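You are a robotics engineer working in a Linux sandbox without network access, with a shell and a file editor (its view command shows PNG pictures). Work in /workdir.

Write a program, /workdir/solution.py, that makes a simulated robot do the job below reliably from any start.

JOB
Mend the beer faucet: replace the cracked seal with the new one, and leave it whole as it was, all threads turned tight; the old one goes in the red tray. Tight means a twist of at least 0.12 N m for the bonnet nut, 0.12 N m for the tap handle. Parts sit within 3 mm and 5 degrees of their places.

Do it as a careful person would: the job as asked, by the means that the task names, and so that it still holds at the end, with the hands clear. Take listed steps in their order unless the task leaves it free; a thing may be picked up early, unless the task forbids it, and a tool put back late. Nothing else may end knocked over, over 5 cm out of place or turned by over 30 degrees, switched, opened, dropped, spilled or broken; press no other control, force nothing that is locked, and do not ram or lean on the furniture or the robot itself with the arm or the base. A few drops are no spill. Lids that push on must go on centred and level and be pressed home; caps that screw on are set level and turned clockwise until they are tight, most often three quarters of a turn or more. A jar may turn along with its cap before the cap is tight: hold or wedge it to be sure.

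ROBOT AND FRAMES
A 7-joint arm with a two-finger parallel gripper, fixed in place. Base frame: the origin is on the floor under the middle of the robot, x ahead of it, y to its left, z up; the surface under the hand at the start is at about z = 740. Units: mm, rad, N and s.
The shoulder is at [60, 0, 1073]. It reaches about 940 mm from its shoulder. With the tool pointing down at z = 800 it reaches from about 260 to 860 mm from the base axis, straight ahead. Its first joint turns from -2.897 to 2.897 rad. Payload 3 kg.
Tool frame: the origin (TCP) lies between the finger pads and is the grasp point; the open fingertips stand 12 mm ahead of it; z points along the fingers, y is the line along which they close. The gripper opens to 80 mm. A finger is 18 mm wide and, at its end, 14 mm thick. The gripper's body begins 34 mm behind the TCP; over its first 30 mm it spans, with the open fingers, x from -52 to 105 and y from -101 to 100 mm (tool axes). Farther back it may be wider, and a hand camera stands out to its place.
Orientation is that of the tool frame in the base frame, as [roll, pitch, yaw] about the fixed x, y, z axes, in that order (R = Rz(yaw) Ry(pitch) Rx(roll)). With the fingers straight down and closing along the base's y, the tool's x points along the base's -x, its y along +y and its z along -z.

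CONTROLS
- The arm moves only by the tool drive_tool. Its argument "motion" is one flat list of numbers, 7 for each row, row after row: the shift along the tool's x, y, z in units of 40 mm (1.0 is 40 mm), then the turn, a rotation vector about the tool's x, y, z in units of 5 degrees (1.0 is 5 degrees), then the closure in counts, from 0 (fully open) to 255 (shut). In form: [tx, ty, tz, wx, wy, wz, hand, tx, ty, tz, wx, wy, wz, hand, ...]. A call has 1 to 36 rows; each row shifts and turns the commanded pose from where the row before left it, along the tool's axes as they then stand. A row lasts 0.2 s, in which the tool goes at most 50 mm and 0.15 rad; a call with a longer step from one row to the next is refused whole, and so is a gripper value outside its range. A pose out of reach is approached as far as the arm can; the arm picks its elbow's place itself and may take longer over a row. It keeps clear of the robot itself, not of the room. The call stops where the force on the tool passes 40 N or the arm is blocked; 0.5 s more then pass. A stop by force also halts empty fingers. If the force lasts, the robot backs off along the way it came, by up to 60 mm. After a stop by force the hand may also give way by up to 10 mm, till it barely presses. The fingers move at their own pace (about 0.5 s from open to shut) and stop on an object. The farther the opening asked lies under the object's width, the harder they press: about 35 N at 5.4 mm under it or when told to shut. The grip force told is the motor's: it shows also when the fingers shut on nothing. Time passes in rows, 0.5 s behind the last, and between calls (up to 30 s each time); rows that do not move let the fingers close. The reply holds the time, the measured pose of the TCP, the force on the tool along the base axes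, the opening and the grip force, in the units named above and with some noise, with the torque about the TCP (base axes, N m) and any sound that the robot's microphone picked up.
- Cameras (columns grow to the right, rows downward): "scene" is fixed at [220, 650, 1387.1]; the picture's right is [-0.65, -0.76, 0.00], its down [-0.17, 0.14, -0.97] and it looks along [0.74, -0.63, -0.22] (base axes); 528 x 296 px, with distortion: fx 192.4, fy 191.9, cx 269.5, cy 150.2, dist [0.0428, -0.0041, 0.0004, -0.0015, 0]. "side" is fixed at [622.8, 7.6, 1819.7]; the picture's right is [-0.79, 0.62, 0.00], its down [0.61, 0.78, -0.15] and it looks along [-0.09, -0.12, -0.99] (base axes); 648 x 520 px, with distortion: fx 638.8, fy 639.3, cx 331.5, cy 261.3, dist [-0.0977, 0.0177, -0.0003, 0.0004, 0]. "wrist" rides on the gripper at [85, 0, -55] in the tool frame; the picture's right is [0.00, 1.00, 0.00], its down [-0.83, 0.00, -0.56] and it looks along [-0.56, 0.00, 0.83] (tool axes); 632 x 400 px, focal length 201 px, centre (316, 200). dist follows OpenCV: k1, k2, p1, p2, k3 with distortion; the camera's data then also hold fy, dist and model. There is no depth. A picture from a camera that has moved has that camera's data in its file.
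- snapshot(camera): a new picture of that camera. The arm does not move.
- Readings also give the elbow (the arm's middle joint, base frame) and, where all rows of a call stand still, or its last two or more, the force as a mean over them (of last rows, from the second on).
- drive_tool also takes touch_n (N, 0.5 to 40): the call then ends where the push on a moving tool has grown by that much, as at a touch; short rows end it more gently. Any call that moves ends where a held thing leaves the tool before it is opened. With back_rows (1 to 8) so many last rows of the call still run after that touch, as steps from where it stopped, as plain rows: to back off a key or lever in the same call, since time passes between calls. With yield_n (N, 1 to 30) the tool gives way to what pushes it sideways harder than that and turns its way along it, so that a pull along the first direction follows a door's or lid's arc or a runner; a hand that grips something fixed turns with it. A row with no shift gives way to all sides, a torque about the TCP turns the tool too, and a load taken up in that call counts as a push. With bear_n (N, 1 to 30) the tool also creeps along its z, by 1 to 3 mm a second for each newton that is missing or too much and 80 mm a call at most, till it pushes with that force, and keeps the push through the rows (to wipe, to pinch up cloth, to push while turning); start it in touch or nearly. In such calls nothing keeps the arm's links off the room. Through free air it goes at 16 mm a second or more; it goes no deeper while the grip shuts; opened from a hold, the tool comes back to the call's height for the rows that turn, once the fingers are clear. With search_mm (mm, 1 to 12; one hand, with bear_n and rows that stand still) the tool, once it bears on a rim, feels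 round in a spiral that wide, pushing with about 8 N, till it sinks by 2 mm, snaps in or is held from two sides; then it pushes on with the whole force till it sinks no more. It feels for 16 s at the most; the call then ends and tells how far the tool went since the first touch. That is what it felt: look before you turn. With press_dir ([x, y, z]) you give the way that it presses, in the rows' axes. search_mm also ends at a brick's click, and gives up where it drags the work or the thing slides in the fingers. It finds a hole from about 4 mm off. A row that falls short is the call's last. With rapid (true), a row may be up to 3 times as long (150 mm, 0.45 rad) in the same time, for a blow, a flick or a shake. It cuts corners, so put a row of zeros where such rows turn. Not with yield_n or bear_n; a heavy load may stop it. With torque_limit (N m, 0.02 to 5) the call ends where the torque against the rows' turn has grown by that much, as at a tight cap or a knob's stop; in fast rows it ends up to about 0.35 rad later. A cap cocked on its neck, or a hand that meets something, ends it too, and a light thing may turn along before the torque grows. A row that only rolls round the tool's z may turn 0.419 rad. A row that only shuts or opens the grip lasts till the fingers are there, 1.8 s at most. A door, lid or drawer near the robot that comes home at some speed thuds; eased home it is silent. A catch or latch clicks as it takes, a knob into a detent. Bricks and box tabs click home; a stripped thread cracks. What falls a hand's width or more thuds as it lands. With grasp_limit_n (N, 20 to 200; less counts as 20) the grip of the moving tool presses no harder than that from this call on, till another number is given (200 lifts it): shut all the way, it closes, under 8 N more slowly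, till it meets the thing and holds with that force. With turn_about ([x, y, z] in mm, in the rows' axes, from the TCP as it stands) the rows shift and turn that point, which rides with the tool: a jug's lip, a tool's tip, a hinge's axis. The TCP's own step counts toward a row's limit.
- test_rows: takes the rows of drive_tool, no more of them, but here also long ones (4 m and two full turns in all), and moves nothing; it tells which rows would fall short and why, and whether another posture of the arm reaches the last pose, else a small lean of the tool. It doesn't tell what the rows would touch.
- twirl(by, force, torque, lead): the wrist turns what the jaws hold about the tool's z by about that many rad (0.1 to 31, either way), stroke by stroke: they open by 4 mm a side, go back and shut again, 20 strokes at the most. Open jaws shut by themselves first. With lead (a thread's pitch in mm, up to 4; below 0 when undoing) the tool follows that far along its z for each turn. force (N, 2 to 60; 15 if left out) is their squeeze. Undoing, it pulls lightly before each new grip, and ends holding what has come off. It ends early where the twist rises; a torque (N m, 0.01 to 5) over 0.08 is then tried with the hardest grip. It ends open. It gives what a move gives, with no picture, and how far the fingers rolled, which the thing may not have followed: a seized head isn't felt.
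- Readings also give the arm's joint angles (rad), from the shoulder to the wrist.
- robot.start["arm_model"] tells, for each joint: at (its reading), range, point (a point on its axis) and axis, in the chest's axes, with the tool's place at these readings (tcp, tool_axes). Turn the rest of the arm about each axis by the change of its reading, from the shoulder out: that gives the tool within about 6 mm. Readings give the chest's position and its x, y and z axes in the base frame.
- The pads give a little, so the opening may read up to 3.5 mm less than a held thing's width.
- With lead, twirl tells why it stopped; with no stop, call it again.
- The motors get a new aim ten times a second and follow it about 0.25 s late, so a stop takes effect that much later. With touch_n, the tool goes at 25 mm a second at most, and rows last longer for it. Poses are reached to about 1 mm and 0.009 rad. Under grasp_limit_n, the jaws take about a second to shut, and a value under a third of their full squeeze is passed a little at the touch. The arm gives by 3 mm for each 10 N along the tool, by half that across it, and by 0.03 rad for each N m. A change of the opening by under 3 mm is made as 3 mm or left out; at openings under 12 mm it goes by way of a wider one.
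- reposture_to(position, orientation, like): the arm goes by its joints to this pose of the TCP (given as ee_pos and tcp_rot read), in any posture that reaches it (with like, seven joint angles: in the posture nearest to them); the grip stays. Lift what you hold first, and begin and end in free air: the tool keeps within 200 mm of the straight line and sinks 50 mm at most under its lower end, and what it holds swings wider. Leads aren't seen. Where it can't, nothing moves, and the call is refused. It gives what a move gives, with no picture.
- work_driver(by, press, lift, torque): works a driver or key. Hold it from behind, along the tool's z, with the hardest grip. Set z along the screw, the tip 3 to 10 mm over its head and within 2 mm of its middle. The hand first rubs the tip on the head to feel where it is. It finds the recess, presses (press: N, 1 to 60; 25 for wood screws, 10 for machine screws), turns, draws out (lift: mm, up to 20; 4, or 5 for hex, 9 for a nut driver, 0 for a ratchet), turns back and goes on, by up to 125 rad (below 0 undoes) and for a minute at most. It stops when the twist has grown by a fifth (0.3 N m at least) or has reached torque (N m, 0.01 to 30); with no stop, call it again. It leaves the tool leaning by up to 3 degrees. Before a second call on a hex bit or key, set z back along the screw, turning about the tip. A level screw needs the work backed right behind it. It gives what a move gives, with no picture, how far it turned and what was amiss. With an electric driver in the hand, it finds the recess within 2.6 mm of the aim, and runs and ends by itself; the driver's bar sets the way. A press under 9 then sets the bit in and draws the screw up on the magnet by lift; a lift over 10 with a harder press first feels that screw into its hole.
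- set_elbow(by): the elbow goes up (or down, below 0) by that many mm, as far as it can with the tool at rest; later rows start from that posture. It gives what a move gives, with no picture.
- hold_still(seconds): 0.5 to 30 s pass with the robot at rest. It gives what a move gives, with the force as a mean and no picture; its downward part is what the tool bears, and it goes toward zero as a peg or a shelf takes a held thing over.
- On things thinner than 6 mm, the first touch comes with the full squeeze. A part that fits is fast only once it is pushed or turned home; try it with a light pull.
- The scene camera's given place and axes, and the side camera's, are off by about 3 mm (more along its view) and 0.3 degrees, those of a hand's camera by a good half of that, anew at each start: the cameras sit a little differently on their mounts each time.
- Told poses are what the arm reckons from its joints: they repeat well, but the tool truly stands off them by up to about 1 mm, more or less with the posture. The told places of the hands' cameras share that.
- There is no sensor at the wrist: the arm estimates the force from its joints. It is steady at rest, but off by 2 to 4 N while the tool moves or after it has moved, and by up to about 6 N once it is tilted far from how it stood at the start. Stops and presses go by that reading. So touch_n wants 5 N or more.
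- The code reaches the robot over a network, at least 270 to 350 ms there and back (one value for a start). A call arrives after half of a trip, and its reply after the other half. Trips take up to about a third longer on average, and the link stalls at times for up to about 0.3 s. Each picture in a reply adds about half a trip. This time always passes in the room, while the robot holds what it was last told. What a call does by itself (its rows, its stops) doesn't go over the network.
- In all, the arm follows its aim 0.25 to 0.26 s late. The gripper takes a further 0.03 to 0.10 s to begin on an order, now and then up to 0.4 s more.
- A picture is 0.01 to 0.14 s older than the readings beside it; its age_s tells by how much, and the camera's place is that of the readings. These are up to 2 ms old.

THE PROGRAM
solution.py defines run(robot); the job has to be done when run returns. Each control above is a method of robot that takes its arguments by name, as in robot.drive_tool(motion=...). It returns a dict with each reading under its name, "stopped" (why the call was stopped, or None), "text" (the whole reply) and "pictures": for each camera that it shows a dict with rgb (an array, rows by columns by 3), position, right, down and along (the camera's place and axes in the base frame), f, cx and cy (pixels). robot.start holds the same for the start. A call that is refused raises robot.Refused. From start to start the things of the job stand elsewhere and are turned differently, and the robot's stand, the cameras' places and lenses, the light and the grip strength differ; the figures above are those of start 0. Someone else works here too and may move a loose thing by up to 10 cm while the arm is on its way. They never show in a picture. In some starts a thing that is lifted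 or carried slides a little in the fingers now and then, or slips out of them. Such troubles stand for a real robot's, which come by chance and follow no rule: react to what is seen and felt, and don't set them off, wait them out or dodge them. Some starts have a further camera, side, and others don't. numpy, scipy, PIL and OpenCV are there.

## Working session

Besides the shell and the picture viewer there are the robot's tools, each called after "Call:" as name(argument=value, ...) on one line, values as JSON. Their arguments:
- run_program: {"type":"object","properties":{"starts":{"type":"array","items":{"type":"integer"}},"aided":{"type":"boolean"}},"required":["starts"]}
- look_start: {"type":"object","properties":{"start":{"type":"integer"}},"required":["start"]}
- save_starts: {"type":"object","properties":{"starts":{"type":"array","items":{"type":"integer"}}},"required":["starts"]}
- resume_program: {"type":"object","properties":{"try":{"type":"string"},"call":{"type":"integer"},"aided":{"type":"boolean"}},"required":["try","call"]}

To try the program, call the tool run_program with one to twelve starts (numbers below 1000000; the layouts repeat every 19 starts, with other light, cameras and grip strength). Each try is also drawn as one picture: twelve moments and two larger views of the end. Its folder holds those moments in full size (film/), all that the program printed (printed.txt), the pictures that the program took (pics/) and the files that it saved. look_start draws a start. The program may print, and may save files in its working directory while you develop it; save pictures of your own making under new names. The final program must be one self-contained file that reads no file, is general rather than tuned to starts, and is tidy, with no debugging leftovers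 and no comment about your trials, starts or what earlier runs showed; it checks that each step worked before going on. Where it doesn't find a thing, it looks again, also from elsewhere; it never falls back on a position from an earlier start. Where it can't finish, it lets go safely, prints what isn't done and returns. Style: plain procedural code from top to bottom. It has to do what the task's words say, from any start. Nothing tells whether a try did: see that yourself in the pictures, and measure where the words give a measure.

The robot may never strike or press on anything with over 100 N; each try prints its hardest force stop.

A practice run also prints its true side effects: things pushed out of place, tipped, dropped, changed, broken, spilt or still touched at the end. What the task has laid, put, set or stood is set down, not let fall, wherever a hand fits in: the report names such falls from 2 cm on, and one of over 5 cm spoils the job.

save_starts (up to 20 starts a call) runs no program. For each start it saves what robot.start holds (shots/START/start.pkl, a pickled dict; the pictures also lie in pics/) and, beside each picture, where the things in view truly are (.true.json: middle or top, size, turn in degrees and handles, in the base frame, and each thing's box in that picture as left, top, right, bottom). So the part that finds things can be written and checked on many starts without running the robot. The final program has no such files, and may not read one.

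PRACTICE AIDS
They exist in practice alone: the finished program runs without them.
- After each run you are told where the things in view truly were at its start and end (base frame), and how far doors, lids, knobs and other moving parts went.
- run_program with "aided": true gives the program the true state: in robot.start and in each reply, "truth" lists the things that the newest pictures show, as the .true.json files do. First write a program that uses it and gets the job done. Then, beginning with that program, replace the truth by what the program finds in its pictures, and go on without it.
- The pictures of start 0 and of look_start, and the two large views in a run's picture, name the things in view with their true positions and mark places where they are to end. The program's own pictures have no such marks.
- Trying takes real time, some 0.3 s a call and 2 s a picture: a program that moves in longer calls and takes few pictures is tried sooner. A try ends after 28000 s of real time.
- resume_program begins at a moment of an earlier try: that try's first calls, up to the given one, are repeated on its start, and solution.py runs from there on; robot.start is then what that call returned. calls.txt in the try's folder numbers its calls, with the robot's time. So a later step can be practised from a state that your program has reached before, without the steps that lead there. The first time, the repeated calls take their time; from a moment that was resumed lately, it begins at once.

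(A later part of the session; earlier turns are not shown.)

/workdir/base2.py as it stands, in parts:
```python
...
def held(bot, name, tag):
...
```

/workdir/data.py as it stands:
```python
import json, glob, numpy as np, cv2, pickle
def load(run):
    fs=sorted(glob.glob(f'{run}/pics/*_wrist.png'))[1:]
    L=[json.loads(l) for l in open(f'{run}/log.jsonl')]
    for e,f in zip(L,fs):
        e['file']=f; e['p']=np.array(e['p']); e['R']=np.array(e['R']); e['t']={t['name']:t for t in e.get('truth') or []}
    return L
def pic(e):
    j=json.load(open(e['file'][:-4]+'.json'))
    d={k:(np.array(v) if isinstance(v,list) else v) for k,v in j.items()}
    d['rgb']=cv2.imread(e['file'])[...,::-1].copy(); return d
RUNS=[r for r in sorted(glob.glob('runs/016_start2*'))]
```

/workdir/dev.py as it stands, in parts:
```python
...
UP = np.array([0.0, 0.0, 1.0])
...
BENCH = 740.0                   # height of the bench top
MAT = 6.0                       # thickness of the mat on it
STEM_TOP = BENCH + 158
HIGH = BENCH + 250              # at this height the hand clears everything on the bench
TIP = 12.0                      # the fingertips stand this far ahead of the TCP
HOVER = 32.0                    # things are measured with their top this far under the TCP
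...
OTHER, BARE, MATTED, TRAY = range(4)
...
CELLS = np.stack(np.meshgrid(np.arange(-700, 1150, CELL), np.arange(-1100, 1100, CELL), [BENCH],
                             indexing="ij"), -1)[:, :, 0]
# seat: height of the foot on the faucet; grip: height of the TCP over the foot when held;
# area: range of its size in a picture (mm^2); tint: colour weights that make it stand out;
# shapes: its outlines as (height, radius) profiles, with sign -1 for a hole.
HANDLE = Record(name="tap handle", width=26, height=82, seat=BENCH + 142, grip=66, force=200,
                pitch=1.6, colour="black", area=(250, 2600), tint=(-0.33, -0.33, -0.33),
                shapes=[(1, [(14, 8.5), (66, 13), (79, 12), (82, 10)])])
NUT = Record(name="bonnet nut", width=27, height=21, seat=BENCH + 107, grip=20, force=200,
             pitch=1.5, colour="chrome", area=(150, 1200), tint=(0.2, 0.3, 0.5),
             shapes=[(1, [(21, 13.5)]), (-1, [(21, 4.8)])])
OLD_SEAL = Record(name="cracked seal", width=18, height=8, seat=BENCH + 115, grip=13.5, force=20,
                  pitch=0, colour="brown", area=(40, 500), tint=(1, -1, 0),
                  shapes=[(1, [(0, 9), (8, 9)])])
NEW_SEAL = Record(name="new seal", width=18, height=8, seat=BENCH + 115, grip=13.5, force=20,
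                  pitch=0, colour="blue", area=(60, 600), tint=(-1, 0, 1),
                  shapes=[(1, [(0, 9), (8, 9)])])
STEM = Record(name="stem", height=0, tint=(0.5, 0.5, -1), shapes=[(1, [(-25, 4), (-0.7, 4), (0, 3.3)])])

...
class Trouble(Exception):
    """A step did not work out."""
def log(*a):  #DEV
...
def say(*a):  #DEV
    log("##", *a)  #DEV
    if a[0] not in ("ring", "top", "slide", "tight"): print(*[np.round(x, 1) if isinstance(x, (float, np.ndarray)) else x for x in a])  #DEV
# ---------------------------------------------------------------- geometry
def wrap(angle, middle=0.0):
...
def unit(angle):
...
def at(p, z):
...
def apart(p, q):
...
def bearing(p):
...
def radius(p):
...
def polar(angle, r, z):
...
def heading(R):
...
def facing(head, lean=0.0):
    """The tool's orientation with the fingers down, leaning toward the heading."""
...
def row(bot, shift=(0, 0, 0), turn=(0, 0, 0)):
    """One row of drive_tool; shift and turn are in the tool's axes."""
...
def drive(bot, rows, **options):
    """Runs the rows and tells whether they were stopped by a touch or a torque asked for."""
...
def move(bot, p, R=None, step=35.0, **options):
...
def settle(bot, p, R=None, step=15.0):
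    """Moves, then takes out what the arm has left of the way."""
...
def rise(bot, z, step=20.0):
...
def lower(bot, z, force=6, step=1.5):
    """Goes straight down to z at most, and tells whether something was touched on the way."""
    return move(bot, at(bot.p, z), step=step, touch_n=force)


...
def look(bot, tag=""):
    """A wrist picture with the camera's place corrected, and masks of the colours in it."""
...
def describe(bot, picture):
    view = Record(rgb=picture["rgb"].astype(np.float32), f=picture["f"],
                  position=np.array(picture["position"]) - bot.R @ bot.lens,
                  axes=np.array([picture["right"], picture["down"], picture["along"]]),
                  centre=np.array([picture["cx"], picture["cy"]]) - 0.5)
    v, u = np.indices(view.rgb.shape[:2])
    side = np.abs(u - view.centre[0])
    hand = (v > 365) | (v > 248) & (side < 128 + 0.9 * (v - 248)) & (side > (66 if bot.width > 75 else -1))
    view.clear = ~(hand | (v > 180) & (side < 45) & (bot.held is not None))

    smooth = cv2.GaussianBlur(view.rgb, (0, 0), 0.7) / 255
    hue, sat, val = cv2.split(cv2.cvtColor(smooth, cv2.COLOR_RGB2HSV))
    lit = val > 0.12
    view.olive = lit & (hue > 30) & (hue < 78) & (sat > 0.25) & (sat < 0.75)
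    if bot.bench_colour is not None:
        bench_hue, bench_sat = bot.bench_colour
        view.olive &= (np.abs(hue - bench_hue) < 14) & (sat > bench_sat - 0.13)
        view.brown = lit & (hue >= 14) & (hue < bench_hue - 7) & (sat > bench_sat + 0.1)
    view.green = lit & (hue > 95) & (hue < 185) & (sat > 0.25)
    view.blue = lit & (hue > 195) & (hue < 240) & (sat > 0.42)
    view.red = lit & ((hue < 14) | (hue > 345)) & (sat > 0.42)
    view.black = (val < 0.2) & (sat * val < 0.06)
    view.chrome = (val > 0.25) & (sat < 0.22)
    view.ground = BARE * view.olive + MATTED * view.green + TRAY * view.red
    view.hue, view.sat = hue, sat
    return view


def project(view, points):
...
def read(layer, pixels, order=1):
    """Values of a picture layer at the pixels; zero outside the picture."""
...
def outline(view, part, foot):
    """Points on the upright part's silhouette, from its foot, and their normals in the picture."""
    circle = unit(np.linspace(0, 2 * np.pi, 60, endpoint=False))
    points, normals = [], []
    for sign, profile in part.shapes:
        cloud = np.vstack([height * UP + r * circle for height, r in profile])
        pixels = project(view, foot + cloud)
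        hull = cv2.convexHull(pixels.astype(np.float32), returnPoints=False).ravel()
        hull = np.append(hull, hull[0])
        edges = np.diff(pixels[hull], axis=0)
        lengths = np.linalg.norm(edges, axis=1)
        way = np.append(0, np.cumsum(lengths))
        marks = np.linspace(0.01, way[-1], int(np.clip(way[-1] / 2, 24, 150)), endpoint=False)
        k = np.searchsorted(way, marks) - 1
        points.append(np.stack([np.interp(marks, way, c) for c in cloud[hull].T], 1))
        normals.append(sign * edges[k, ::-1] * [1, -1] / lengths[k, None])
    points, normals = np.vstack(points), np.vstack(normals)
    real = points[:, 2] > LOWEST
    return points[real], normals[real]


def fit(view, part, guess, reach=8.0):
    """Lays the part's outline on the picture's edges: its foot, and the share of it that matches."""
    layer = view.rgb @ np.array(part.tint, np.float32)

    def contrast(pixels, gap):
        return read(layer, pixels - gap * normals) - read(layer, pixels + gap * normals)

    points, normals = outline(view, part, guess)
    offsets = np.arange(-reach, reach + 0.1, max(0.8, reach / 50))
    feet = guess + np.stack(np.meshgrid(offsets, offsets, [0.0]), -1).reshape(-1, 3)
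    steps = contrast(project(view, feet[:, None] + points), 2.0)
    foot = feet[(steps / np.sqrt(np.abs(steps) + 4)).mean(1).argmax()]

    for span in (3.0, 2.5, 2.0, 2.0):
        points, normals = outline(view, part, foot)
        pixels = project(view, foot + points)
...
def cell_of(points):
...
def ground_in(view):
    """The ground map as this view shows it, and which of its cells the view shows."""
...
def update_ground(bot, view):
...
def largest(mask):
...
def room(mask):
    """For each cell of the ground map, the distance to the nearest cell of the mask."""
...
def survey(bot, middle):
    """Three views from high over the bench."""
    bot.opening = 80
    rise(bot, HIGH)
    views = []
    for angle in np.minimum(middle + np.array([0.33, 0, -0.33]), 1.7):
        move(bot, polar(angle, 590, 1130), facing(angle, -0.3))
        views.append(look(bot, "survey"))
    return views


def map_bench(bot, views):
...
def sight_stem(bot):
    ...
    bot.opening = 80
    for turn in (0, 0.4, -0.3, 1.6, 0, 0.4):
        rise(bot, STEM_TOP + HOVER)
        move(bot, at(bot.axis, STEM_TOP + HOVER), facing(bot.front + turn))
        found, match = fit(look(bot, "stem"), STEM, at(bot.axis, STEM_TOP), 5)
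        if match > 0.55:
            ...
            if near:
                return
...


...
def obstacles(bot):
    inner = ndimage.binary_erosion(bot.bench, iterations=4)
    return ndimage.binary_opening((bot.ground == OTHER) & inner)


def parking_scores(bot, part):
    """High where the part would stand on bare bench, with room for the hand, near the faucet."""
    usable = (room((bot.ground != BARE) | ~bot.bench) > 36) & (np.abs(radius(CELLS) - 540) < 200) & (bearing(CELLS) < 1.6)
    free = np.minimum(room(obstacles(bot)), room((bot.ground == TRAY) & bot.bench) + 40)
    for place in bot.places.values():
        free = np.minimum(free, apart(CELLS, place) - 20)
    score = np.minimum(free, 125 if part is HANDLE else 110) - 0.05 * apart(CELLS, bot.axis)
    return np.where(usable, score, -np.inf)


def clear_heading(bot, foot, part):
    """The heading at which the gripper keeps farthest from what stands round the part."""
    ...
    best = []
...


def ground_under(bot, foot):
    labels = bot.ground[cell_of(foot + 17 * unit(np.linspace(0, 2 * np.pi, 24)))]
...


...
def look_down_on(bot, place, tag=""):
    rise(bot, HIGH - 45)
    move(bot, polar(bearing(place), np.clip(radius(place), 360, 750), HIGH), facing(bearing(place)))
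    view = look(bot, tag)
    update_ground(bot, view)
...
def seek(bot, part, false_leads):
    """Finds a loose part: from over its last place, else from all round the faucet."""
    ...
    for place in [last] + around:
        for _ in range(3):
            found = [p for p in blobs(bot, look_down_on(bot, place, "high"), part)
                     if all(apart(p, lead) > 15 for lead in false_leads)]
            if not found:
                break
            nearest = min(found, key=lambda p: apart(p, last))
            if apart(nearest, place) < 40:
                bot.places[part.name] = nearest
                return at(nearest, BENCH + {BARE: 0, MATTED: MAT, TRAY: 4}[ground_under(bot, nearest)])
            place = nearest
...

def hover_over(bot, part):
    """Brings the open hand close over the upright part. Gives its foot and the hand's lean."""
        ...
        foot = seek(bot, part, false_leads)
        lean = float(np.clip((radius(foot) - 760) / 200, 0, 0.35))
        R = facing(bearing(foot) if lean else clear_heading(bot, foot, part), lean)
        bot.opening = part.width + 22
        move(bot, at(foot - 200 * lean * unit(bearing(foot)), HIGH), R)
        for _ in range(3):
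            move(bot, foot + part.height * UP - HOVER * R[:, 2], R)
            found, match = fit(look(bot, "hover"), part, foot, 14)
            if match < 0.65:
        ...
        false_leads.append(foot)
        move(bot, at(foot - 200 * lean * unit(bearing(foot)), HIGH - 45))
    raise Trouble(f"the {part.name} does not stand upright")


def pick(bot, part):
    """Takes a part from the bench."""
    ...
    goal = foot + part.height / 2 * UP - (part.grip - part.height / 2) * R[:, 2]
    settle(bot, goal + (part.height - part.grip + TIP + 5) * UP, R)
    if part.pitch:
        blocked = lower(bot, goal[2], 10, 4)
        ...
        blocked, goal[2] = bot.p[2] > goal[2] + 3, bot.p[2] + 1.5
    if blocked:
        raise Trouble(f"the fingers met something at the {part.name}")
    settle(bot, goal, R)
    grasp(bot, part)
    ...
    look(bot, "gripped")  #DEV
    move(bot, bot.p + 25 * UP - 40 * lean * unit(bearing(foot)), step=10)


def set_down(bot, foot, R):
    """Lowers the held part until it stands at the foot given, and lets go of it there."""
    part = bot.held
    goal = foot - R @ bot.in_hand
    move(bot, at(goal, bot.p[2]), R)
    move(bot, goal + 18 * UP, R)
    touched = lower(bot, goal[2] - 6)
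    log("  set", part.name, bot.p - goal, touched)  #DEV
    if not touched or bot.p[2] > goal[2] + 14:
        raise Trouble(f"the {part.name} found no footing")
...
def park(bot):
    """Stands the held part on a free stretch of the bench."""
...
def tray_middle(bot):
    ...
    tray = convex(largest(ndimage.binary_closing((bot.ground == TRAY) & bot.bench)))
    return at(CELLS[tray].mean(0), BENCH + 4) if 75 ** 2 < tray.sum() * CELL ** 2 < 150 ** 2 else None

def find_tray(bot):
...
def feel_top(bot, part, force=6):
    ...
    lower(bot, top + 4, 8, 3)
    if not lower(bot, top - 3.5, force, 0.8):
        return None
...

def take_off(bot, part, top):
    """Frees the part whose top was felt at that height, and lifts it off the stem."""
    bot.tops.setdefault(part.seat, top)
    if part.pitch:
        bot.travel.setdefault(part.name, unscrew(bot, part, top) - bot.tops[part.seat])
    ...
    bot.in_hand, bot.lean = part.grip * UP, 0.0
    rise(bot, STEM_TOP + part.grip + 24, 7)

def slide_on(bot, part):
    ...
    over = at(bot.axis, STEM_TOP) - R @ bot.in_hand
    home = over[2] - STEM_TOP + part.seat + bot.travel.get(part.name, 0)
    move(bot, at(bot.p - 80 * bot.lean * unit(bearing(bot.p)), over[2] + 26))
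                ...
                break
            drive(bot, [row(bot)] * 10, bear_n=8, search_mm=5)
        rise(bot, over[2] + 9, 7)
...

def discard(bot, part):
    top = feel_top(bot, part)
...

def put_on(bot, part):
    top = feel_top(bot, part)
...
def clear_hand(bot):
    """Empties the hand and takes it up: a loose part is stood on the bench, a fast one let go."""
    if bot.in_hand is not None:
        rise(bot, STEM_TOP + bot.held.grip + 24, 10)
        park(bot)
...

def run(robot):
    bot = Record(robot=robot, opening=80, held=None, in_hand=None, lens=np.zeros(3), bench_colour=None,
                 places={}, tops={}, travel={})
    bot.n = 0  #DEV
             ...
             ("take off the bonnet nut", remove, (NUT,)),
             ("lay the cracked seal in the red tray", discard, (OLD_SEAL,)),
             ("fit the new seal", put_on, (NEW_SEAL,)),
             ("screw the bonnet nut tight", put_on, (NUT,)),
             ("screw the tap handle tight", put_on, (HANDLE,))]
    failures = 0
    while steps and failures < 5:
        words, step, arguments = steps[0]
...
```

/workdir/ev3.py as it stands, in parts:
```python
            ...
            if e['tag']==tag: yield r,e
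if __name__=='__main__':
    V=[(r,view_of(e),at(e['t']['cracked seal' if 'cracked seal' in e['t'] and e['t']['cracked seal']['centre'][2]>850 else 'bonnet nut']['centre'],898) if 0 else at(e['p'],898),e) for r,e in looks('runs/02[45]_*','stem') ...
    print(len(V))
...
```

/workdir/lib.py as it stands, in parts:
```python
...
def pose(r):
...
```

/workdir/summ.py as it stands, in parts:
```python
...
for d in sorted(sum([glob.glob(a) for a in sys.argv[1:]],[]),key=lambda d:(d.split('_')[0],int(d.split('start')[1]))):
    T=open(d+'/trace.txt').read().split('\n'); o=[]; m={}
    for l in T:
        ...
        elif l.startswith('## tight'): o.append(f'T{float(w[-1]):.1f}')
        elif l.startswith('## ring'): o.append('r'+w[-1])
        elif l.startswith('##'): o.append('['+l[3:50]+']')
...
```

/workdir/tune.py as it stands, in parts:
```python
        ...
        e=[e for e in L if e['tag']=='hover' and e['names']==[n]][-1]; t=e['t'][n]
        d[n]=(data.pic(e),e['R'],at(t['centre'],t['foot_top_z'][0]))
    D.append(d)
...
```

View /workdir/v/a.png

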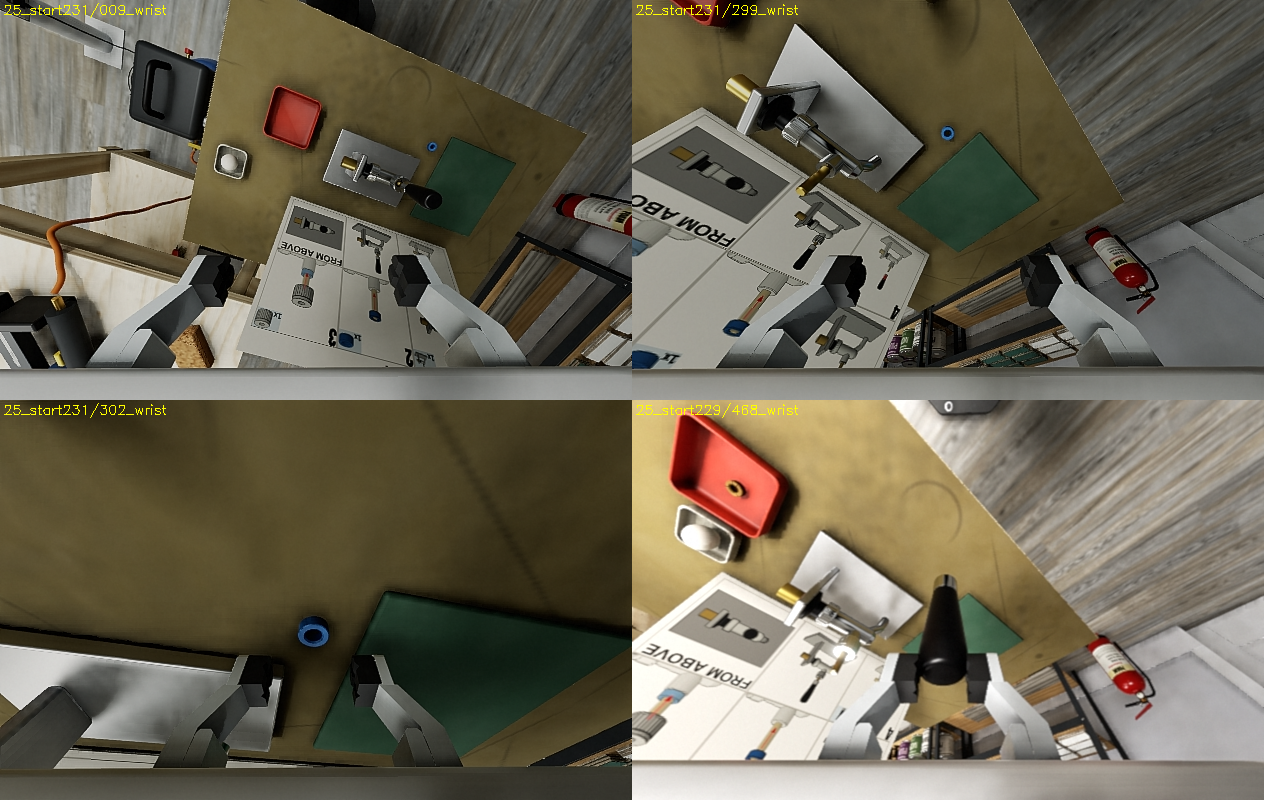

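```bash
cd /workdir; cp dev.py dev_v1.py; python3 - <<'E'
s=open('dev.py').read()
def rep(a,b,n=1):
    global s
    assert s.count(a)==n,(s.count(a),a)
    s=s.replace(a,b)
rep('''    real = points[:, 2] > LOWEST
''','''    real = points[:, 2] > -15       # the stem's outline is open at its lower end
''')
rep('shapes=[(1, [(-25, 4), (-0.7, 4), (0, 3.3)])])','shapes=[(1, [(-16, 3.7), (-0.7, 3.8), (0, 3.3)])])')
rep('seat=BENCH + 142, grip=66','seat=BENCH + 142, grip=56')
rep('''HIGH = BENCH + 250              # at this height the hand clears everything on the bench
''','''HIGH = BENCH + 250              # at this height the hand clears the faucet
OVER_LEAFLET = BENCH + 360      # and at this one, with a part in it, the leaflet behind the faucet
CLEAR = 40.0                    # a carried part is kept this far over the stem, as it may slide down
''')
rep('''    return move(bot, at(bot.p, z), step=step, touch_n=force)
''','''    return move(bot, at(bot.p, z), step=step, touch_n=force) or bot.p[2] > z + 2


def behind_faucet(bot, p):
    return (p - bot.axis) @ unit(bot.front) > 60


def transit(bot, p, R):
    """Goes to a pose over the bench, rising first."""
    if behind_faucet(bot, bot.p) or behind_faucet(bot, p):
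        rise(bot, OVER_LEAFLET)
        move(bot, at(p, OVER_LEAFLET), R)
    else:
        rise(bot, p[2])
    move(bot, p, R)


def approach(bot, p, R):
    """Goes down among the things on the bench, slowly, and backs off if it meets one."""
    start = bot.p
    if move(bot, p, R, touch_n=12):
        bot.bumps.append((p, heading(R)))
        move(bot, start)
        raise Trouble("the hand met something on its way down")
''')
rep('(v > 180) & (side < 45)','(v > 160) & (side < 45)')
rep('''    view.black = (val''','''    view.brown |= ndimage.binary_fill_holes(view.red) & ~view.red
    view.black = (val''')
rep('''    if bot.bench_colour is not None:
        bench_hue, bench_sat = bot.bench_colour
        view.olive &= (np.abs(hue - bench_hue) < 14) & (sat > bench_sat - 0.13)
        view.brown = lit & (hue >= 14) & (hue < bench_hue - 7) & (sat > bench_sat + 0.1)
''','''    view.brown = lit & (hue >= 14)
    if bot.bench_colour is not None:
        bench_hue, bench_sat = bot.bench_colour
        view.olive &= (np.abs(hue - bench_hue) < 14) & (sat > bench_sat - 0.13)
        view.brown &= (hue < bench_hue - 7) & (sat > bench_sat + 0.1)
''')
# several tints
rep('tint=(-0.33, -0.33, -0.33)','tints=[(-0.33, -0.33, -0.33)]')
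rep('tint=(0.2, 0.3, 0.5)','tints=[(0.2, 0.3, 0.5)]')
rep('tint=(1, -1, 0)','tints=[(1, -1, 0), (-1, 1, 0)]')
rep('tint=(-1, 0, 1)','tints=[(-1, 0, 1)]')
rep('tint=(0.5, 0.5, -1)','tints=[(0.5, 0.5, -1)]')
rep('tint: colour weights that make it stand out;','tints: colour weights that make it stand out;')
rep('''def fit(view, part, guess, reach=8.0):
    """Lays the part's outline on the picture's edges: its foot, and the share of it that matches."""
    layer = view.rgb @ np.array(part.tint, np.float32)

''','''def fit(view, part, guess, reach=8.0):
    """Lays the part's outline on the picture's edges: its foot, and the share of it that matches."""
    return max((fit_in(view.rgb @ np.float32(tint), view, part, guess, reach) for tint in part.tints),
               key=lambda result: result[1])


def fit_in(layer, view, part, guess, reach):
''')
rep('''        rise(bot, STEM_TOP + HOVER)
        move(bot, at(bot.axis, STEM_TOP + HOVER), facing(bot.front + turn))
''','''        transit(bot, at(bot.axis, STEM_TOP + HOVER), facing(bot.front + turn))
''')
rep('''(np.abs(radius(CELLS) - 540) < 200) & (bearing(CELLS) < 1.6)
''','''(np.abs(radius(CELLS) - 530) < 210) & (bearing(CELLS) < 1.6)
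''')
rep('''- 0.05 * apart(CELLS, bot.axis)
''','''- 0.05 * apart(CELLS, bot.axis)
    score -= 30 * behind_faucet(bot, CELLS)
''')
a=s.index('def clear_heading'); b=s.index('def ground_under')
s=s[:a]+'''def clear_heading(bot, foot, part, headings):
    """Of the headings, the one at which gripper and fingertips keep clear of what is round the part."""
    away = apart(CELLS, foot)
    near = obstacles(bot) & (away > 22 + 0.45 * part.height) & (away < 200)
    offsets = np.vstack([CELLS[near] - foot, [300, 300, 0]])
    higher = ~np.isin(bot.ground, (BARE, ground_under(bot, foot))) & ((bot.ground == MATTED) | (away > 20))
    level = np.minimum(room(higher), 10) if not part.pitch else np.zeros(away.shape)
    tips = np.array([(x, y, 0) for x in (-9, 0, 9) for y in (-28, -21, -14, 14, 21, 28)])
    scores = []
    for head in headings:
        x, y, _ = (offsets @ facing(head)).T
        gap = np.maximum(np.abs(x - 26.5) - 78.5, np.abs(y) - 101).min()
        bumps = sum(apart(p, foot) < 15 and abs(wrap(head - tried)) < 0.45 for p, tried in bot.bumps)
        scores.append(min(gap, 25) + 5 * level[cell_of(foot + tips @ facing(head).T)].min()
                      - 60 * bumps - 2 * abs(head - bearing(foot)))
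        if scores[-1] == max(scores): best = (head - bearing(foot), gap, level[cell_of(foot + tips @ facing(head).T)].min())  #DEV
    log("  heading", np.array(best))  #DEV
    return headings[np.argmax(scores)]


def hand_pose(bot, foot, part, lean=None):
    """The hand's orientation at a place on the bench, and its lean, which far places call for."""
    turns = np.linspace(-0.7, 3.1, 39)
    outward = np.clip((radius(foot) - 760) / 200, 0, 0.33)
    head = clear_heading(bot, foot, part, bearing(foot) + turns[outward <= 0.35 * np.maximum(np.cos(turns), 0)])
    if lean is None:
        lean = float(outward / max(np.cos(head - bearing(foot)), 0.01))
    return facing(head, lean), lean


'''+s[b:]
rep('''    rise(bot, HIGH - 45)
    move(bot, polar(bearing(place), np.clip(radius(place), 360, 750), HIGH), facing(bearing(place)))
''','''    z = OVER_LEAFLET if behind_faucet(bot, place) else HIGH
    transit(bot, polar(bearing(place), np.clip(radius(place) + (30 if bot.held else 0), 360, 750), z),
            facing(bearing(place)))
''')
rep('''        lean = float(np.clip((radius(foot) - 760) / 200, 0, 0.35))
        R = facing(bearing(foot) if lean else clear_heading(bot, foot, part), lean)
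        bot.opening = part.width + 22
        move(bot, at(foot - 200 * lean * unit(bearing(foot)), HIGH), R)
        for _ in range(3):
            move(bot, foot + part.height * UP - HOVER * R[:, 2], R)
''','''        R, lean = hand_pose(bot, foot, part)
        bot.opening = part.width + 22
        above = at(foot - 200 * R[:, 2], bot.p[2])
        move(bot, above, R)
        for _ in range(3):
            approach(bot, foot + part.height * UP - HOVER * R[:, 2], R)
''')
rep('''        move(bot, at(foot - 200 * lean * unit(bearing(foot)), HIGH - 45))
''','''        move(bot, above)
''')
rep('''    settle(bot, goal + (part.height - part.grip + TIP + 5) * UP, R)
''','''    bot.opening = part.width + (22 if part.pitch else 10)
    approach(bot, goal + (part.height - part.grip + TIP + 5) * UP, R)
    settle(bot, goal + (part.height - part.grip + TIP + 5) * UP, R)
''')
rep('''    if blocked:
        raise''','''    if blocked:
        bot.bumps.append((foot, heading(R)))
        raise''')
rep('''    move(bot, bot.p + 25 * UP - 40 * lean * unit(bearing(foot)), step=10)
''','''    move(bot, bot.p + 25 * UP - 40 * at(R[:, 2], 0), step=10)
''')
rep('''def set_down(bot, foot, R):
    """Lowers the held part until it stands at the foot given, and lets go of it there."""
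    part = bot.held
    goal = foot - R @ bot.in_hand
    move(bot, at(goal, bot.p[2]), R)
    move(bot, goal + 18 * UP, R)
''','''def set_down(bot, foot):
    """Lowers the held part until it stands at the foot given, and lets go of it there."""
    part = bot.held
    R, _ = hand_pose(bot, foot, part, bot.lean)
    goal = foot - R @ bot.in_hand
    slack = 14 + part.height / 3
    move(bot, at(goal, bot.p[2]), R)
    approach(bot, goal + (slack + 4) * UP, R)
''')
rep('bot.p[2] > goal[2] + 14:','bot.p[2] > goal[2] + slack:')
rep('''    for _ in range(3):
        best = np.unravel_index(scores.argmax(), scores.shape)
        look_down_on(bot, CELLS[best], "spot")
        scores = parking_scores(bot, part)
        if scores[best] > scores.max() - 25:
            log("  spot", CELLS[best], scores[best])  #DEV
            return set_down(bot, CELLS[best], facing(clear_heading(bot, CELLS[best], part), bot.lean))
''','''    for leeway in (25, 25, 50, 100, 200):
        best = np.unravel_index(scores.argmax(), scores.shape)
        look_down_on(bot, CELLS[best], "spot")
        scores = parking_scores(bot, part)
        if scores[best] > scores.max() - leeway:
            log("  spot", CELLS[best], scores[best])  #DEV
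            return set_down(bot, CELLS[best])
''')
rep('''    rise(bot, HIGH)
    move(bot, at(bot.axis, HANDLE.seat + HANDLE.height + HOVER), facing(bot.front))
''','''    transit(bot, at(bot.axis, HANDLE.seat + HANDLE.height + HOVER), facing(bot.front))
''')
rep('top - 3.5, force','top - 4, force')
rep('rise(bot, STEM_TOP + part.grip + 24, 7)','rise(bot, STEM_TOP + part.grip + CLEAR, 7)')
rep('rise(bot, STEM_TOP + bot.held.grip + 24, 10)','rise(bot, STEM_TOP + bot.held.grip + CLEAR, 10)')
a=s.index('    home = over[2] - STEM_TOP + part.seat'); b=s.index('            drive(bot, [row(bot)] * 10, bear_n=8')
s=s[:a]+'''    depth = STEM_TOP - part.seat - bot.travel.get(part.name, 0)
    move(bot, at(bot.p - 80 * at(bot.R[:, 2], 0), over[2] + CLEAR))
    transit(bot, over + CLEAR * UP, R)
    look(bot, "over stem")  #DEV
    if lower(bot, over[2] + 9, 8, 3):
        raise Trouble(f"the {part.name} has slid in the fingers")
    for _ in range(2):
        settle(bot, over + 9 * UP, R)
        for searches in range(3):
            touched = lower(bot, over[2] - depth - 7, 7)
            say("slide", part.name, bot.p[2] - over[2] + depth, touched)  #DEV
            if touched and bot.p[2] < over[2] - depth + min(depth / 2, 10):
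                return
            if bot.p[2] > over[2] + 5:
                raise Trouble(f"the {part.name} has slid in the fingers")
            if not touched or searches == 2:
                break
'''+s[b:]
a=s.index('def discard'); b=s.index('def put_on')
s=s[:a]+'''def lay_in_tray(bot, part):
    if bot.held is None:
        pick(bot, part)
    middle = find_tray(bot)
    set_down(bot, middle)
    rise(bot, BENCH + 110)
    if fit(look(bot, "in tray"), part, middle, 25)[1] < 0.6:
        raise Trouble(f"the {part.name} was not seen in the tray")


'''+s[b:]
rep('''        take_off(bot, part, top)
        park(bot)
''','''        take_off(bot, part, top)
        if part.pitch:
            park(bot)
''')
rep('''             ("lay the cracked seal in the red tray", discard, (OLD_SEAL,)),
''','''             ("take off the cracked seal", remove, (OLD_SEAL,)),
             ("lay the cracked seal in the red tray", lay_in_tray, (OLD_SEAL,)),
''')
rep('places={}, tops={}, travel={})','places={}, tops={}, travel={}, bumps=[])')
a=s.index('    failures = 0\n')
s=s[:a]+'''    undone = []
    for number, (words, step, arguments) in enumerate(steps):
        if not attempt(bot, words, step, arguments):
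            undone.append(words)
            if step is not lay_in_tray:
                undone += [later for later, _, _ in steps[number + 1:]]
                break
    attempt(bot, "take the hand clear", rise, (HIGH + 60,))
    look(bot, "done")  #DEV
    print("Not done: " + "; ".join(undone) if undone else "The faucet is mended.")
'''
rep('''def run(robot):''','''def attempt(bot, words, step, arguments):
    """Tries a step up to five times, with the hand cleared after each failure."""
    for failures in range(6):
        try:
            if failures:
                clear_hand(bot)
            if failures < 5:
                step(bot, *arguments)
                return True
        except (Trouble, bot.robot.Refused) as trouble:
            print(f"Trying to {words}: {trouble}.")
            log("## TROUBLE", trouble)  #DEV
    return False


def run(robot):''')
open('dev.py','w').write(s)
E
python3 -c "import dev"; cat > ev6.py <<'E'
from ev3 import *
from dev import *
import re,cv2
def replay(r,upto):
    L=data.load(r); bot=Record(lens=np.zeros(3),bench_colour=None,bumps=[],places={},held=None)
    def V(e):
        bot.R,bot.lens,bot.width,bot.held=e['R'],np.array(e['lens']),e['w'],e['held']
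        return describe(bot,data.pic(e))
    view=V([e for e in L if e['tag']=='first'][-1])
    bare=(ground_in(view)[0]==BARE)&(radius(CELLS)>250)&(radius(CELLS)<1000)
    bare=largest(ndimage.binary_opening(ndimage.binary_closing(bare),iterations=6)); px=project(view,CELLS[bare])
    bot.bench_colour=np.median(read(view.hue,px,0)),np.median(read(view.sat,px,0))
    map_bench(bot,[V(e) for e in L if e['tag']=='survey'][-3:])
    bot.axis=at([e['t']['bonnet nut']['centre'] for e in L if 'bonnet nut' in e['t']][0],0)
    bot.front=bearing(bot.axis)+float(re.search(r'front (\S+)',open(r+'/trace.txt').read())[1])
    for e in L:
        if e['n']<=upto and e['tag'] in('high','spot','tray'): update_ground(bot,V(e))
    return bot,L,V
if __name__=='__main__':
    ims=[]
    for r in sorted(glob.glob('runs/02[45]_*')):
        L=data.load(r); h=[e for e in L if e['tag']=='gripped' and e['held']=='new seal'] or [e for e in L if e['tag']=='hover' and 'new seal' in e['t']]
        e=h[0]; bot,L,V=replay(r,e['n']); t=e['t']['new seal']; foot=at(t['centre'],t['foot_top_z'][0])
        if '237' in r: continue
        dev.log=lambda *a:print(r[-3:],*a)
        R,lean=hand_pose(bot,foot,NEW_SEAL); dev.log=lambda *a:None
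        i,j=cell_of(foot); col=np.array([(200,200,200),(40,110,130),(40,120,20),(30,30,220)],np.uint8)
        im=cv2.resize(col[bot.ground[i-40:i+41,j-40:j+41]],None,fx=4,fy=4,interpolation=0)
        for box in ([(-52,-101),(105,-101),(105,101),(-52,101)],[(-9,14),(9,14),(9,28),(-9,28)],[(-9,-14),(9,-14),(9,-28),(-9,-28)]):
            P=np.array([(foot+R@[x,y,0]-CELLS[i-40,j-40])[1::-1]+2 for x,y in box]).astype(np.int32); cv2.polylines(im,[P],True,(255,0,0),1)
        cv2.putText(im,r[-3:],(3,14),0,.5,(0,0,0),1); ims.append(im)
    cv2.imwrite('v/a.png',np.vstack([np.hstack(ims[k:k+4]) for k in (0,4,8)]))
E
python3 ev6.py
```

```text
211   heading [-0.6  12.84 10.  ]
rt3   heading [ 0.5  17.57 10.  ]
228   heading [ -0.5  -17.82  10.  ]
229   heading [-0.6  29.02 10.  ]
231   heading [ -0.7  -23.48   4.  ]
232   heading [-0.6  21.38 10.  ]
233   heading [ 0.   37.98 10.  ]
234   heading [-0.3  28.74 10.  ]
235   heading [ -0.7  -16.85   4.  ]
236   heading [-0.7   1.96  8.  ]
238   heading [ 0.   31.95 10.  ]
239   heading [ -0.7  -14.11  10.  ]
240   heading [-0.7   8.19 10.  ]
```

View /workdir/v/a.png

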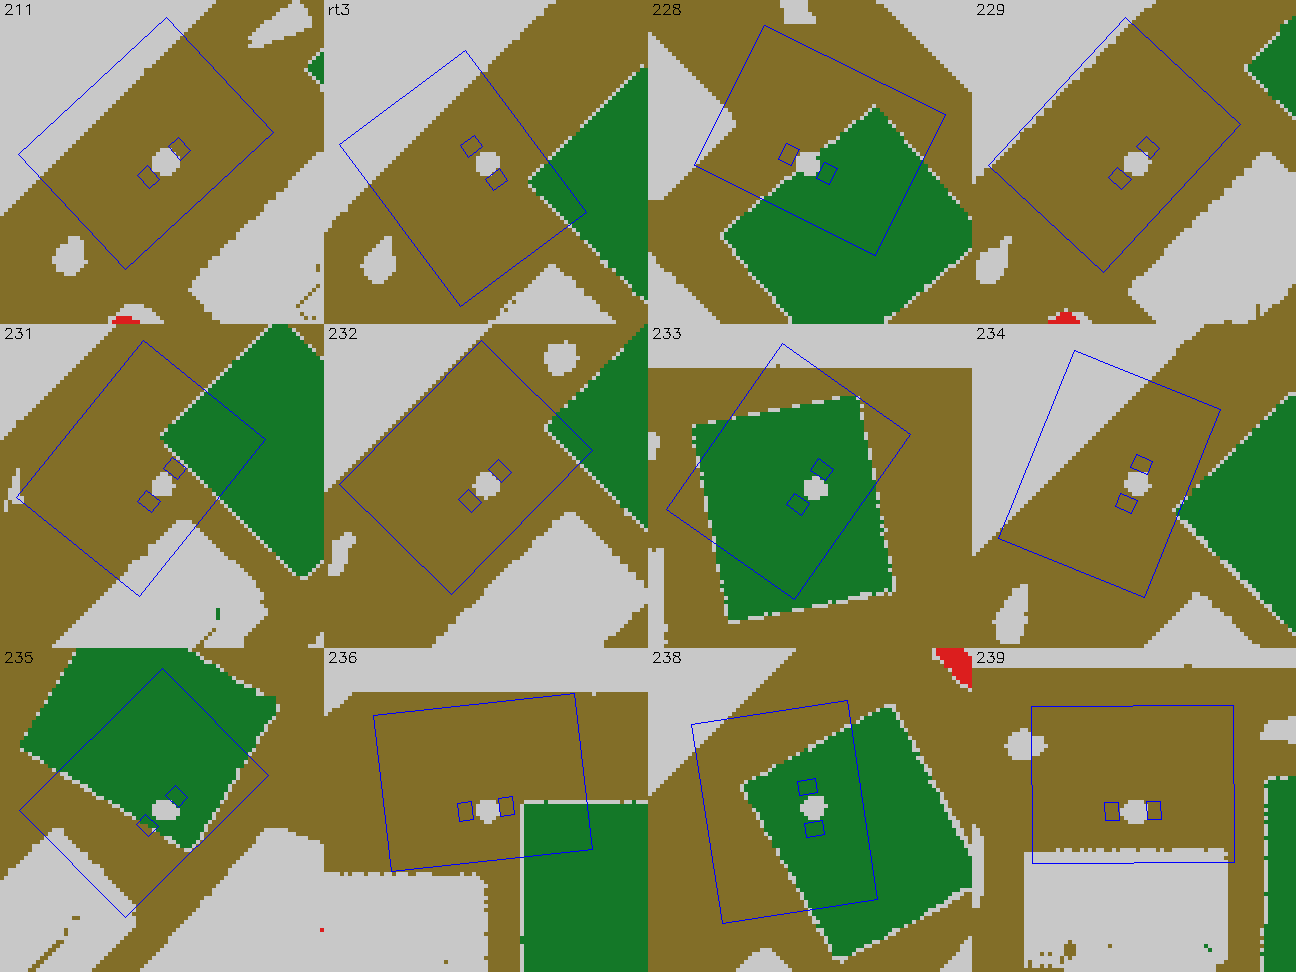

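```bash
cd /workdir; python3 - <<'E'
s=open('dev.py').read()
def rep(a,b,n=1):
    global s
    assert s.count(a)==n,(s.count(a),a)
    s=s.replace(a,b)
rep('''    inner = ndimage.binary_erosion(bot.bench, iterations=4)
    return ndimage.binary_opening((bot.ground == OTHER) & inner)
''','''    """Cells where something stands. The rim of the faucet's flat foot is left out."""
    things = ndimage.binary_opening((bot.ground == OTHER) & ndimage.binary_erosion(bot.bench, iterations=4))
    rim = (apart(CELLS, bot.axis) < 110) & ~behind_faucet(bot, CELLS) & (room(~things) < 22)
    return things & ~rim
''')
rep("+ 5 * level[cell_of","+ 6 * level[cell_of")
a=s.index('def hover_over'); b=s.index('def pick(')
s=s[:a]+'''def sight_upright(bot, part, foot, R):
    """The foot of the part by two looks from different heights; None if it does not stand there."""
    sights = []
    for above in (HOVER + 60, HOVER):
        approach(bot, foot + part.height * UP - above * R[:, 2], R)
        view = look(bot, "hover")
        foot, match = fit(view, part, foot, 16)
        if match < 0.65:
            return None
        ray = foot + part.height * UP - view.position
        sights.append((foot, ray / ray[2]))
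    (far, far_slope), (near, slope) = sights
    change = slope - far_slope
    z = near[2] + (far - near) @ change / (change @ change)
    levels = BENCH + np.array([TRAY_FLOOR] if ground_under(bot, near) == TRAY else [0, MAT, PLATE])
    say("level", part.name, z - BENCH, np.cross(far - near, change)[2] / np.linalg.norm(change))  #DEV
    return near + slope * (levels[np.abs(levels - z).argmin()] - near[2])


def hover_over(bot, part):
    """Brings the open hand close over the upright part. Gives its foot and the hand's pose."""
    false_leads = []
    for _ in range(5):
        place = seek(bot, part, false_leads)
        R, lean = hand_pose(bot, place, part)
        bot.opening = part.width + 22
        above = at(place - 200 * R[:, 2], bot.p[2])
        move(bot, above, R)
        foot = sight_upright(bot, part, place, R)
        if foot is not None:
            return foot, R, lean
        say("no match at hover", part.name)  #DEV
        false_leads.append(place)
        move(bot, above)
    raise Trouble(f"the {part.name} does not stand upright")


'''+s[b:]
rep('''MAT = 6.0                       # thickness of the mat on it
''','''TRAY_FLOOR, MAT, PLATE = 4.0, 6.0, 12.0     # over it: the tray's floor, the mat, the faucet's foot
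''')
rep('TRAY: 4}','TRAY: TRAY_FLOOR}')
rep('at(CELLS[tray].mean(0), BENCH + 4)','at(CELLS[tray].mean(0), BENCH + TRAY_FLOOR)')
rep('if a[0] not in ("ring", "top", "slide", "tight")','if a[0] not in ("ring", "top", "slide", "tight", "level")')
open('dev.py','w').write(s)
s=open('summ.py').read()
s=s.replace("        elif l.startswith('## ring')","        elif l.startswith('## level'): o.append(f'L{float(w[-2]):.1f}')\n        elif l.startswith('## ring')")
open('summ.py','w').write(s)
E
python3 ev6.py; python3 - <<'E'
import json,glob,numpy as np
o=[]
for s in range(19):
    T={}
    for f in glob.glob(f'/workdir/shots/{s}/**/*.true.json',recursive=True):
        j=json.load(open(f)); 
        for t in (j if isinstance(j,list) else j.get('things',j.get('truth',[]))): T[t['name']]=t
    t=T.get('new seal'); o.append((s,t and t['centre'][2],t and t['tilt']))
print(o)
E
cp dev.py solution.py
```

```text
211   heading [-0.6  12.84 10.  ]
rt3   heading [ 3.   29.86 10.  ]
228   heading [-0.4   5.51 10.  ]
229   heading [-0.6  29.02 10.  ]
231   heading [  0.4  -37.16  10.  ]
232   heading [-0.6  27.22 10.  ]
233   heading [ 0.   41.58 10.  ]
234   heading [-0.2  28.35 10.  ]
235   heading [-0.7  4.4  4. ]
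236   heading [-0.7  24.04  8.  ]
238   heading [ 0.   55.68 10.  ]
239   heading [ -0.7  -14.11  10.  ]
240   heading [-0.7   8.19 10.  ]
[(0, 750.0, 0), (1, 744.0, 0), (2, 744.0, 0), (3, 744.0, 0), (4, 744.0, 0), (5, 750.0, 0), (6, 744.0, 0), (7, 750.0, 0), (8, 744.0, 0), (9, 750.0, 0), (10, 750.0, 0), (11, 744.0, 0), (12, 744.0, 0), (13, 744.0, 0), (14, 744.0, 0), (15, 744.0, 0), (16, 750.0, 0), (17, 750.0, 0), (18, 750.0, 0)]
```

```bash
cd /workdir; head -30 body.py; ls runs/025_start231/film; python3 -c "
import cv2;print(cv2.imread('runs/025_start231/film/08_437s.png' if 0 else sorted(__import__('glob').glob('runs/025_start231/film/*'))[8]).shape)"; grep -n "LOOK 21" -A12 runs/025_start231/trace.txt | cut -c1-150
```

```text
def run(robot):
    S["r"] = robot.start; S["hand"] = 120
    c = np.array([505.0, 260.7, 0]); yaw = 0; z = np.array([0, 0, 1.0])
    print(robot.start["joint angles"])
    r = move(robot, c + 869 * z, down(3.4)); print(sb(r), r["joint angles"])
    for i in range(5):
        r = grip(robot, 255, grasp_limit_n=20); print(sb(r))
        r = roll(robot, 4.4, torque_limit=0.25); print("  turn", sb(r), r["joint angles"]); snap(robot, "nut")
        if r["stopped"]: break
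        r = grip(robot, 130); print(sb(r))
        r = roll(robot, -4.4); print("  back", sb(r), r["joint angles"])
        r = call(robot, "drive_tool", motion=[0, 0, 0.8 / 40, 0, 0, 0, S["hand"]])
    r = grip(robot, 130); print(sb(r))
    r = move(robot, c + 866.5 * z, down(2.5)); print(sb(r), r["joint angles"])
    r = grip(robot, 255, grasp_limit_n=200); print(sb(r))
    for i in range(12):
        r = roll(robot, 0.05); print("  turn", sb(r))
        if i % 4 == 3: snap(robot, "nut")
    for i in range(3):
        r = roll(robot, 0.4, per=0.1); print("  turn", sb(r)); snap(robot, "nut")
00_0s.png
01_28s.png
02_50s.png
03_78s.png
04_101s.png
05_131s.png
06_168s.png
07_211s.png
08_264s.png
09_349s.png
10_433s.png
11_527s.png
(400, 640, 3)
310:  LOOK 21 hover new seal [47.0, 604.0, 744.0] 0; bonnet nut [155.0, 356.0, 750.0] 0; tap handle [68.0, 456.0, 781.0] 0;
311-  fit new seal [ 46.51 603.22 740.  ] off [-1.07  0.47] dz 0.25 match 0.96
312-    t396.8 p[45.7, 602.8, 765.2] r[3.138, 0.003, -2.142] F[-1.2, -0.3, -0.6] Tz0.08 w40.0 q7 0.15 
313-    t397.8 p[46.5, 603.6, 764.9] r[3.14, 0.003, -2.142] F[-0.9, 0.2, -0.2] Tz-0.08 w40.0 q7 0.15 
314-    t400.7 p[46.7, 603.2, 757.7] r[3.138, 0.003, -2.142] F[-0.3, 1.0, 1.1] Tz0.17 w39.8 q7 0.127 stopped in row 11: the force on the tool changed 
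315-  touch [ 0.19 -0.02  4.2 ]
316-## TROUBLE the fingers met something at the new seal
317-    t401.9 p[46.6, 603.2, 757.7] r[3.138, 0.003, -2.142] F[-1.1, 1.3, 0.8] Tz0.12 w56.0 q7 0.129 
318-    t405.1 p[46.7, 603.5, 990.3] r[3.14, 0.005, -2.142] F[0.9, -1.1, -0.3] Tz-0.01 w55.8 q7 0.401 
319-    t406.9 p[171.7, 611.7, 930.0] r[3.14, -0.005, -2.356] F[-1.2, 1.0, 0.7] Tz-0.03 w79.8 q7 0.309 
320-  LOOK 22 stem new seal [47.0, 604.0, 744.0] 0; bonnet nut [155.0, 356.0, 750.0] 0; tap handle [68.0, 456.0, 781.0] 0; cracked seal [306.0, 430.0,
321-  fit stem [172.07 611.66 898.  ] off [-0.13 -0.1 ] dz -0.82 match 0.62
322-    t408.7 p[171.5, 611.6, 913.7] r[-3.14, 0.007, -2.356] F[0.0, 0.6, 0.9] Tz0.18 w59.8 q7 0.297 
```

View /workdir/runs/025_start231/film.png

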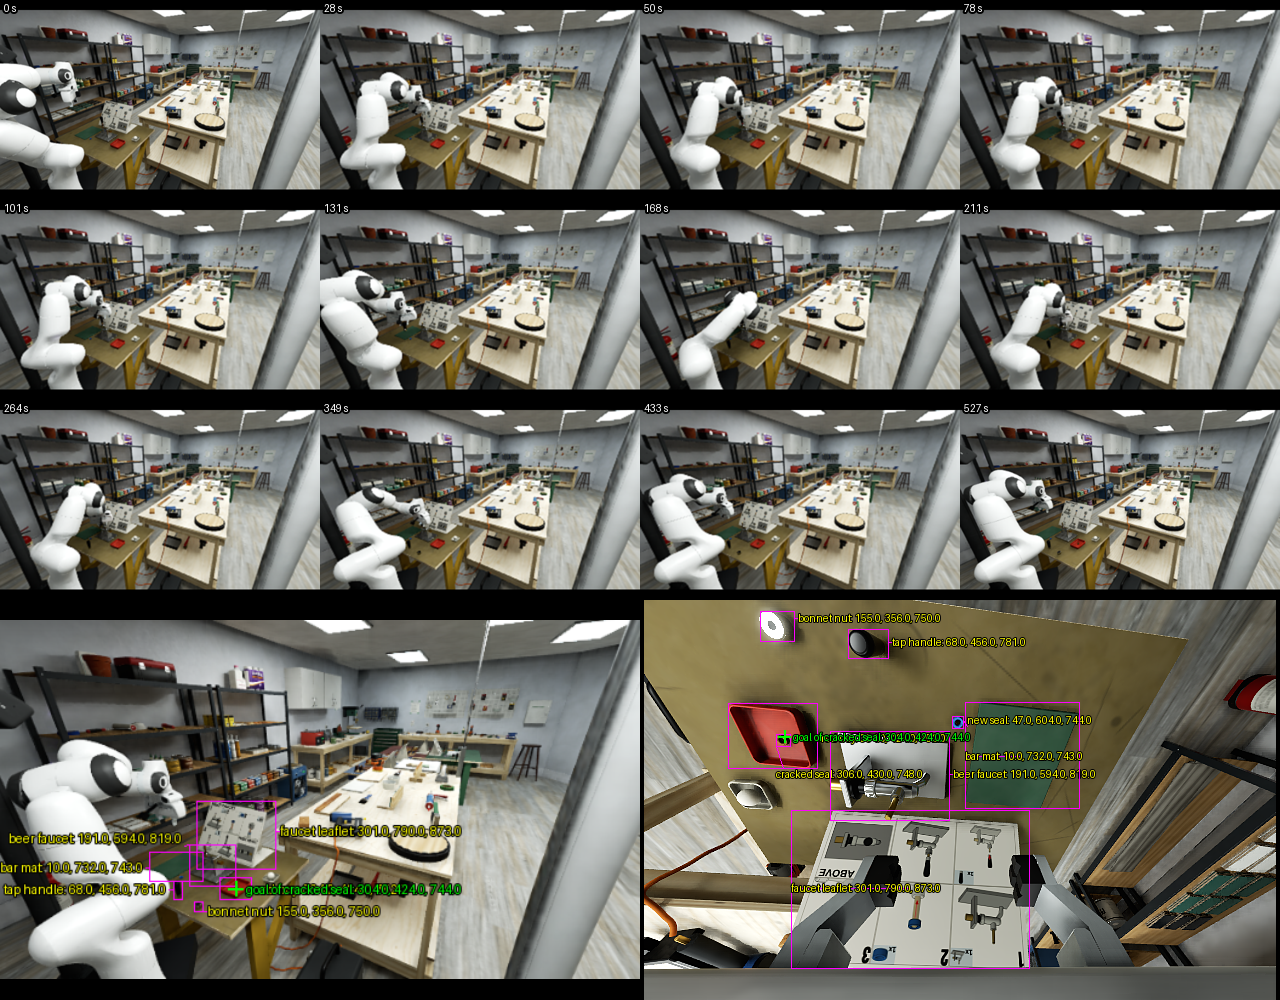

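```bash
cd /workdir; python3 - <<'E'
s=open('dev.py').read()
def rep(a,b,n=1):
    global s
    assert s.count(a)==n,(s.count(a),a)
    s=s.replace(a,b)
rep("(-28, -21, -14, 14, 21, 28)","(-26, -19, -12, 12, 19, 26)")
rep("min(gap, 25) + 6 * level[cell_of","min(gap, 25) + 2 * min(gap, 0) + 4 * level[cell_of")
rep("(22 if part.pitch else 10)","(22 if part.pitch else 6)")
open('dev.py','w').write(s)
E
python3 ev6.py; cp dev.py solution.py
```

```text
211   heading [-0.6  12.84 10.  ]
rt3   heading [ 3.   29.86 10.  ]
228   heading [-0.5   5.46 10.  ]
229   heading [-0.6  29.02 10.  ]
231   heading [-0.7  -4.19  4.  ]
232   heading [-0.6  27.22 10.  ]
233   heading [ 0.   41.58 10.  ]
234   heading [-0.2  28.35 10.  ]
235   heading [-0.6 -0.7  4. ]
236   heading [-0.7  24.04  8.  ]
238   heading [ 0.   55.68 10.  ]
239   heading [ -0.7  -14.11  10.  ]
240   heading [-0.7   8.19 10.  ]
```

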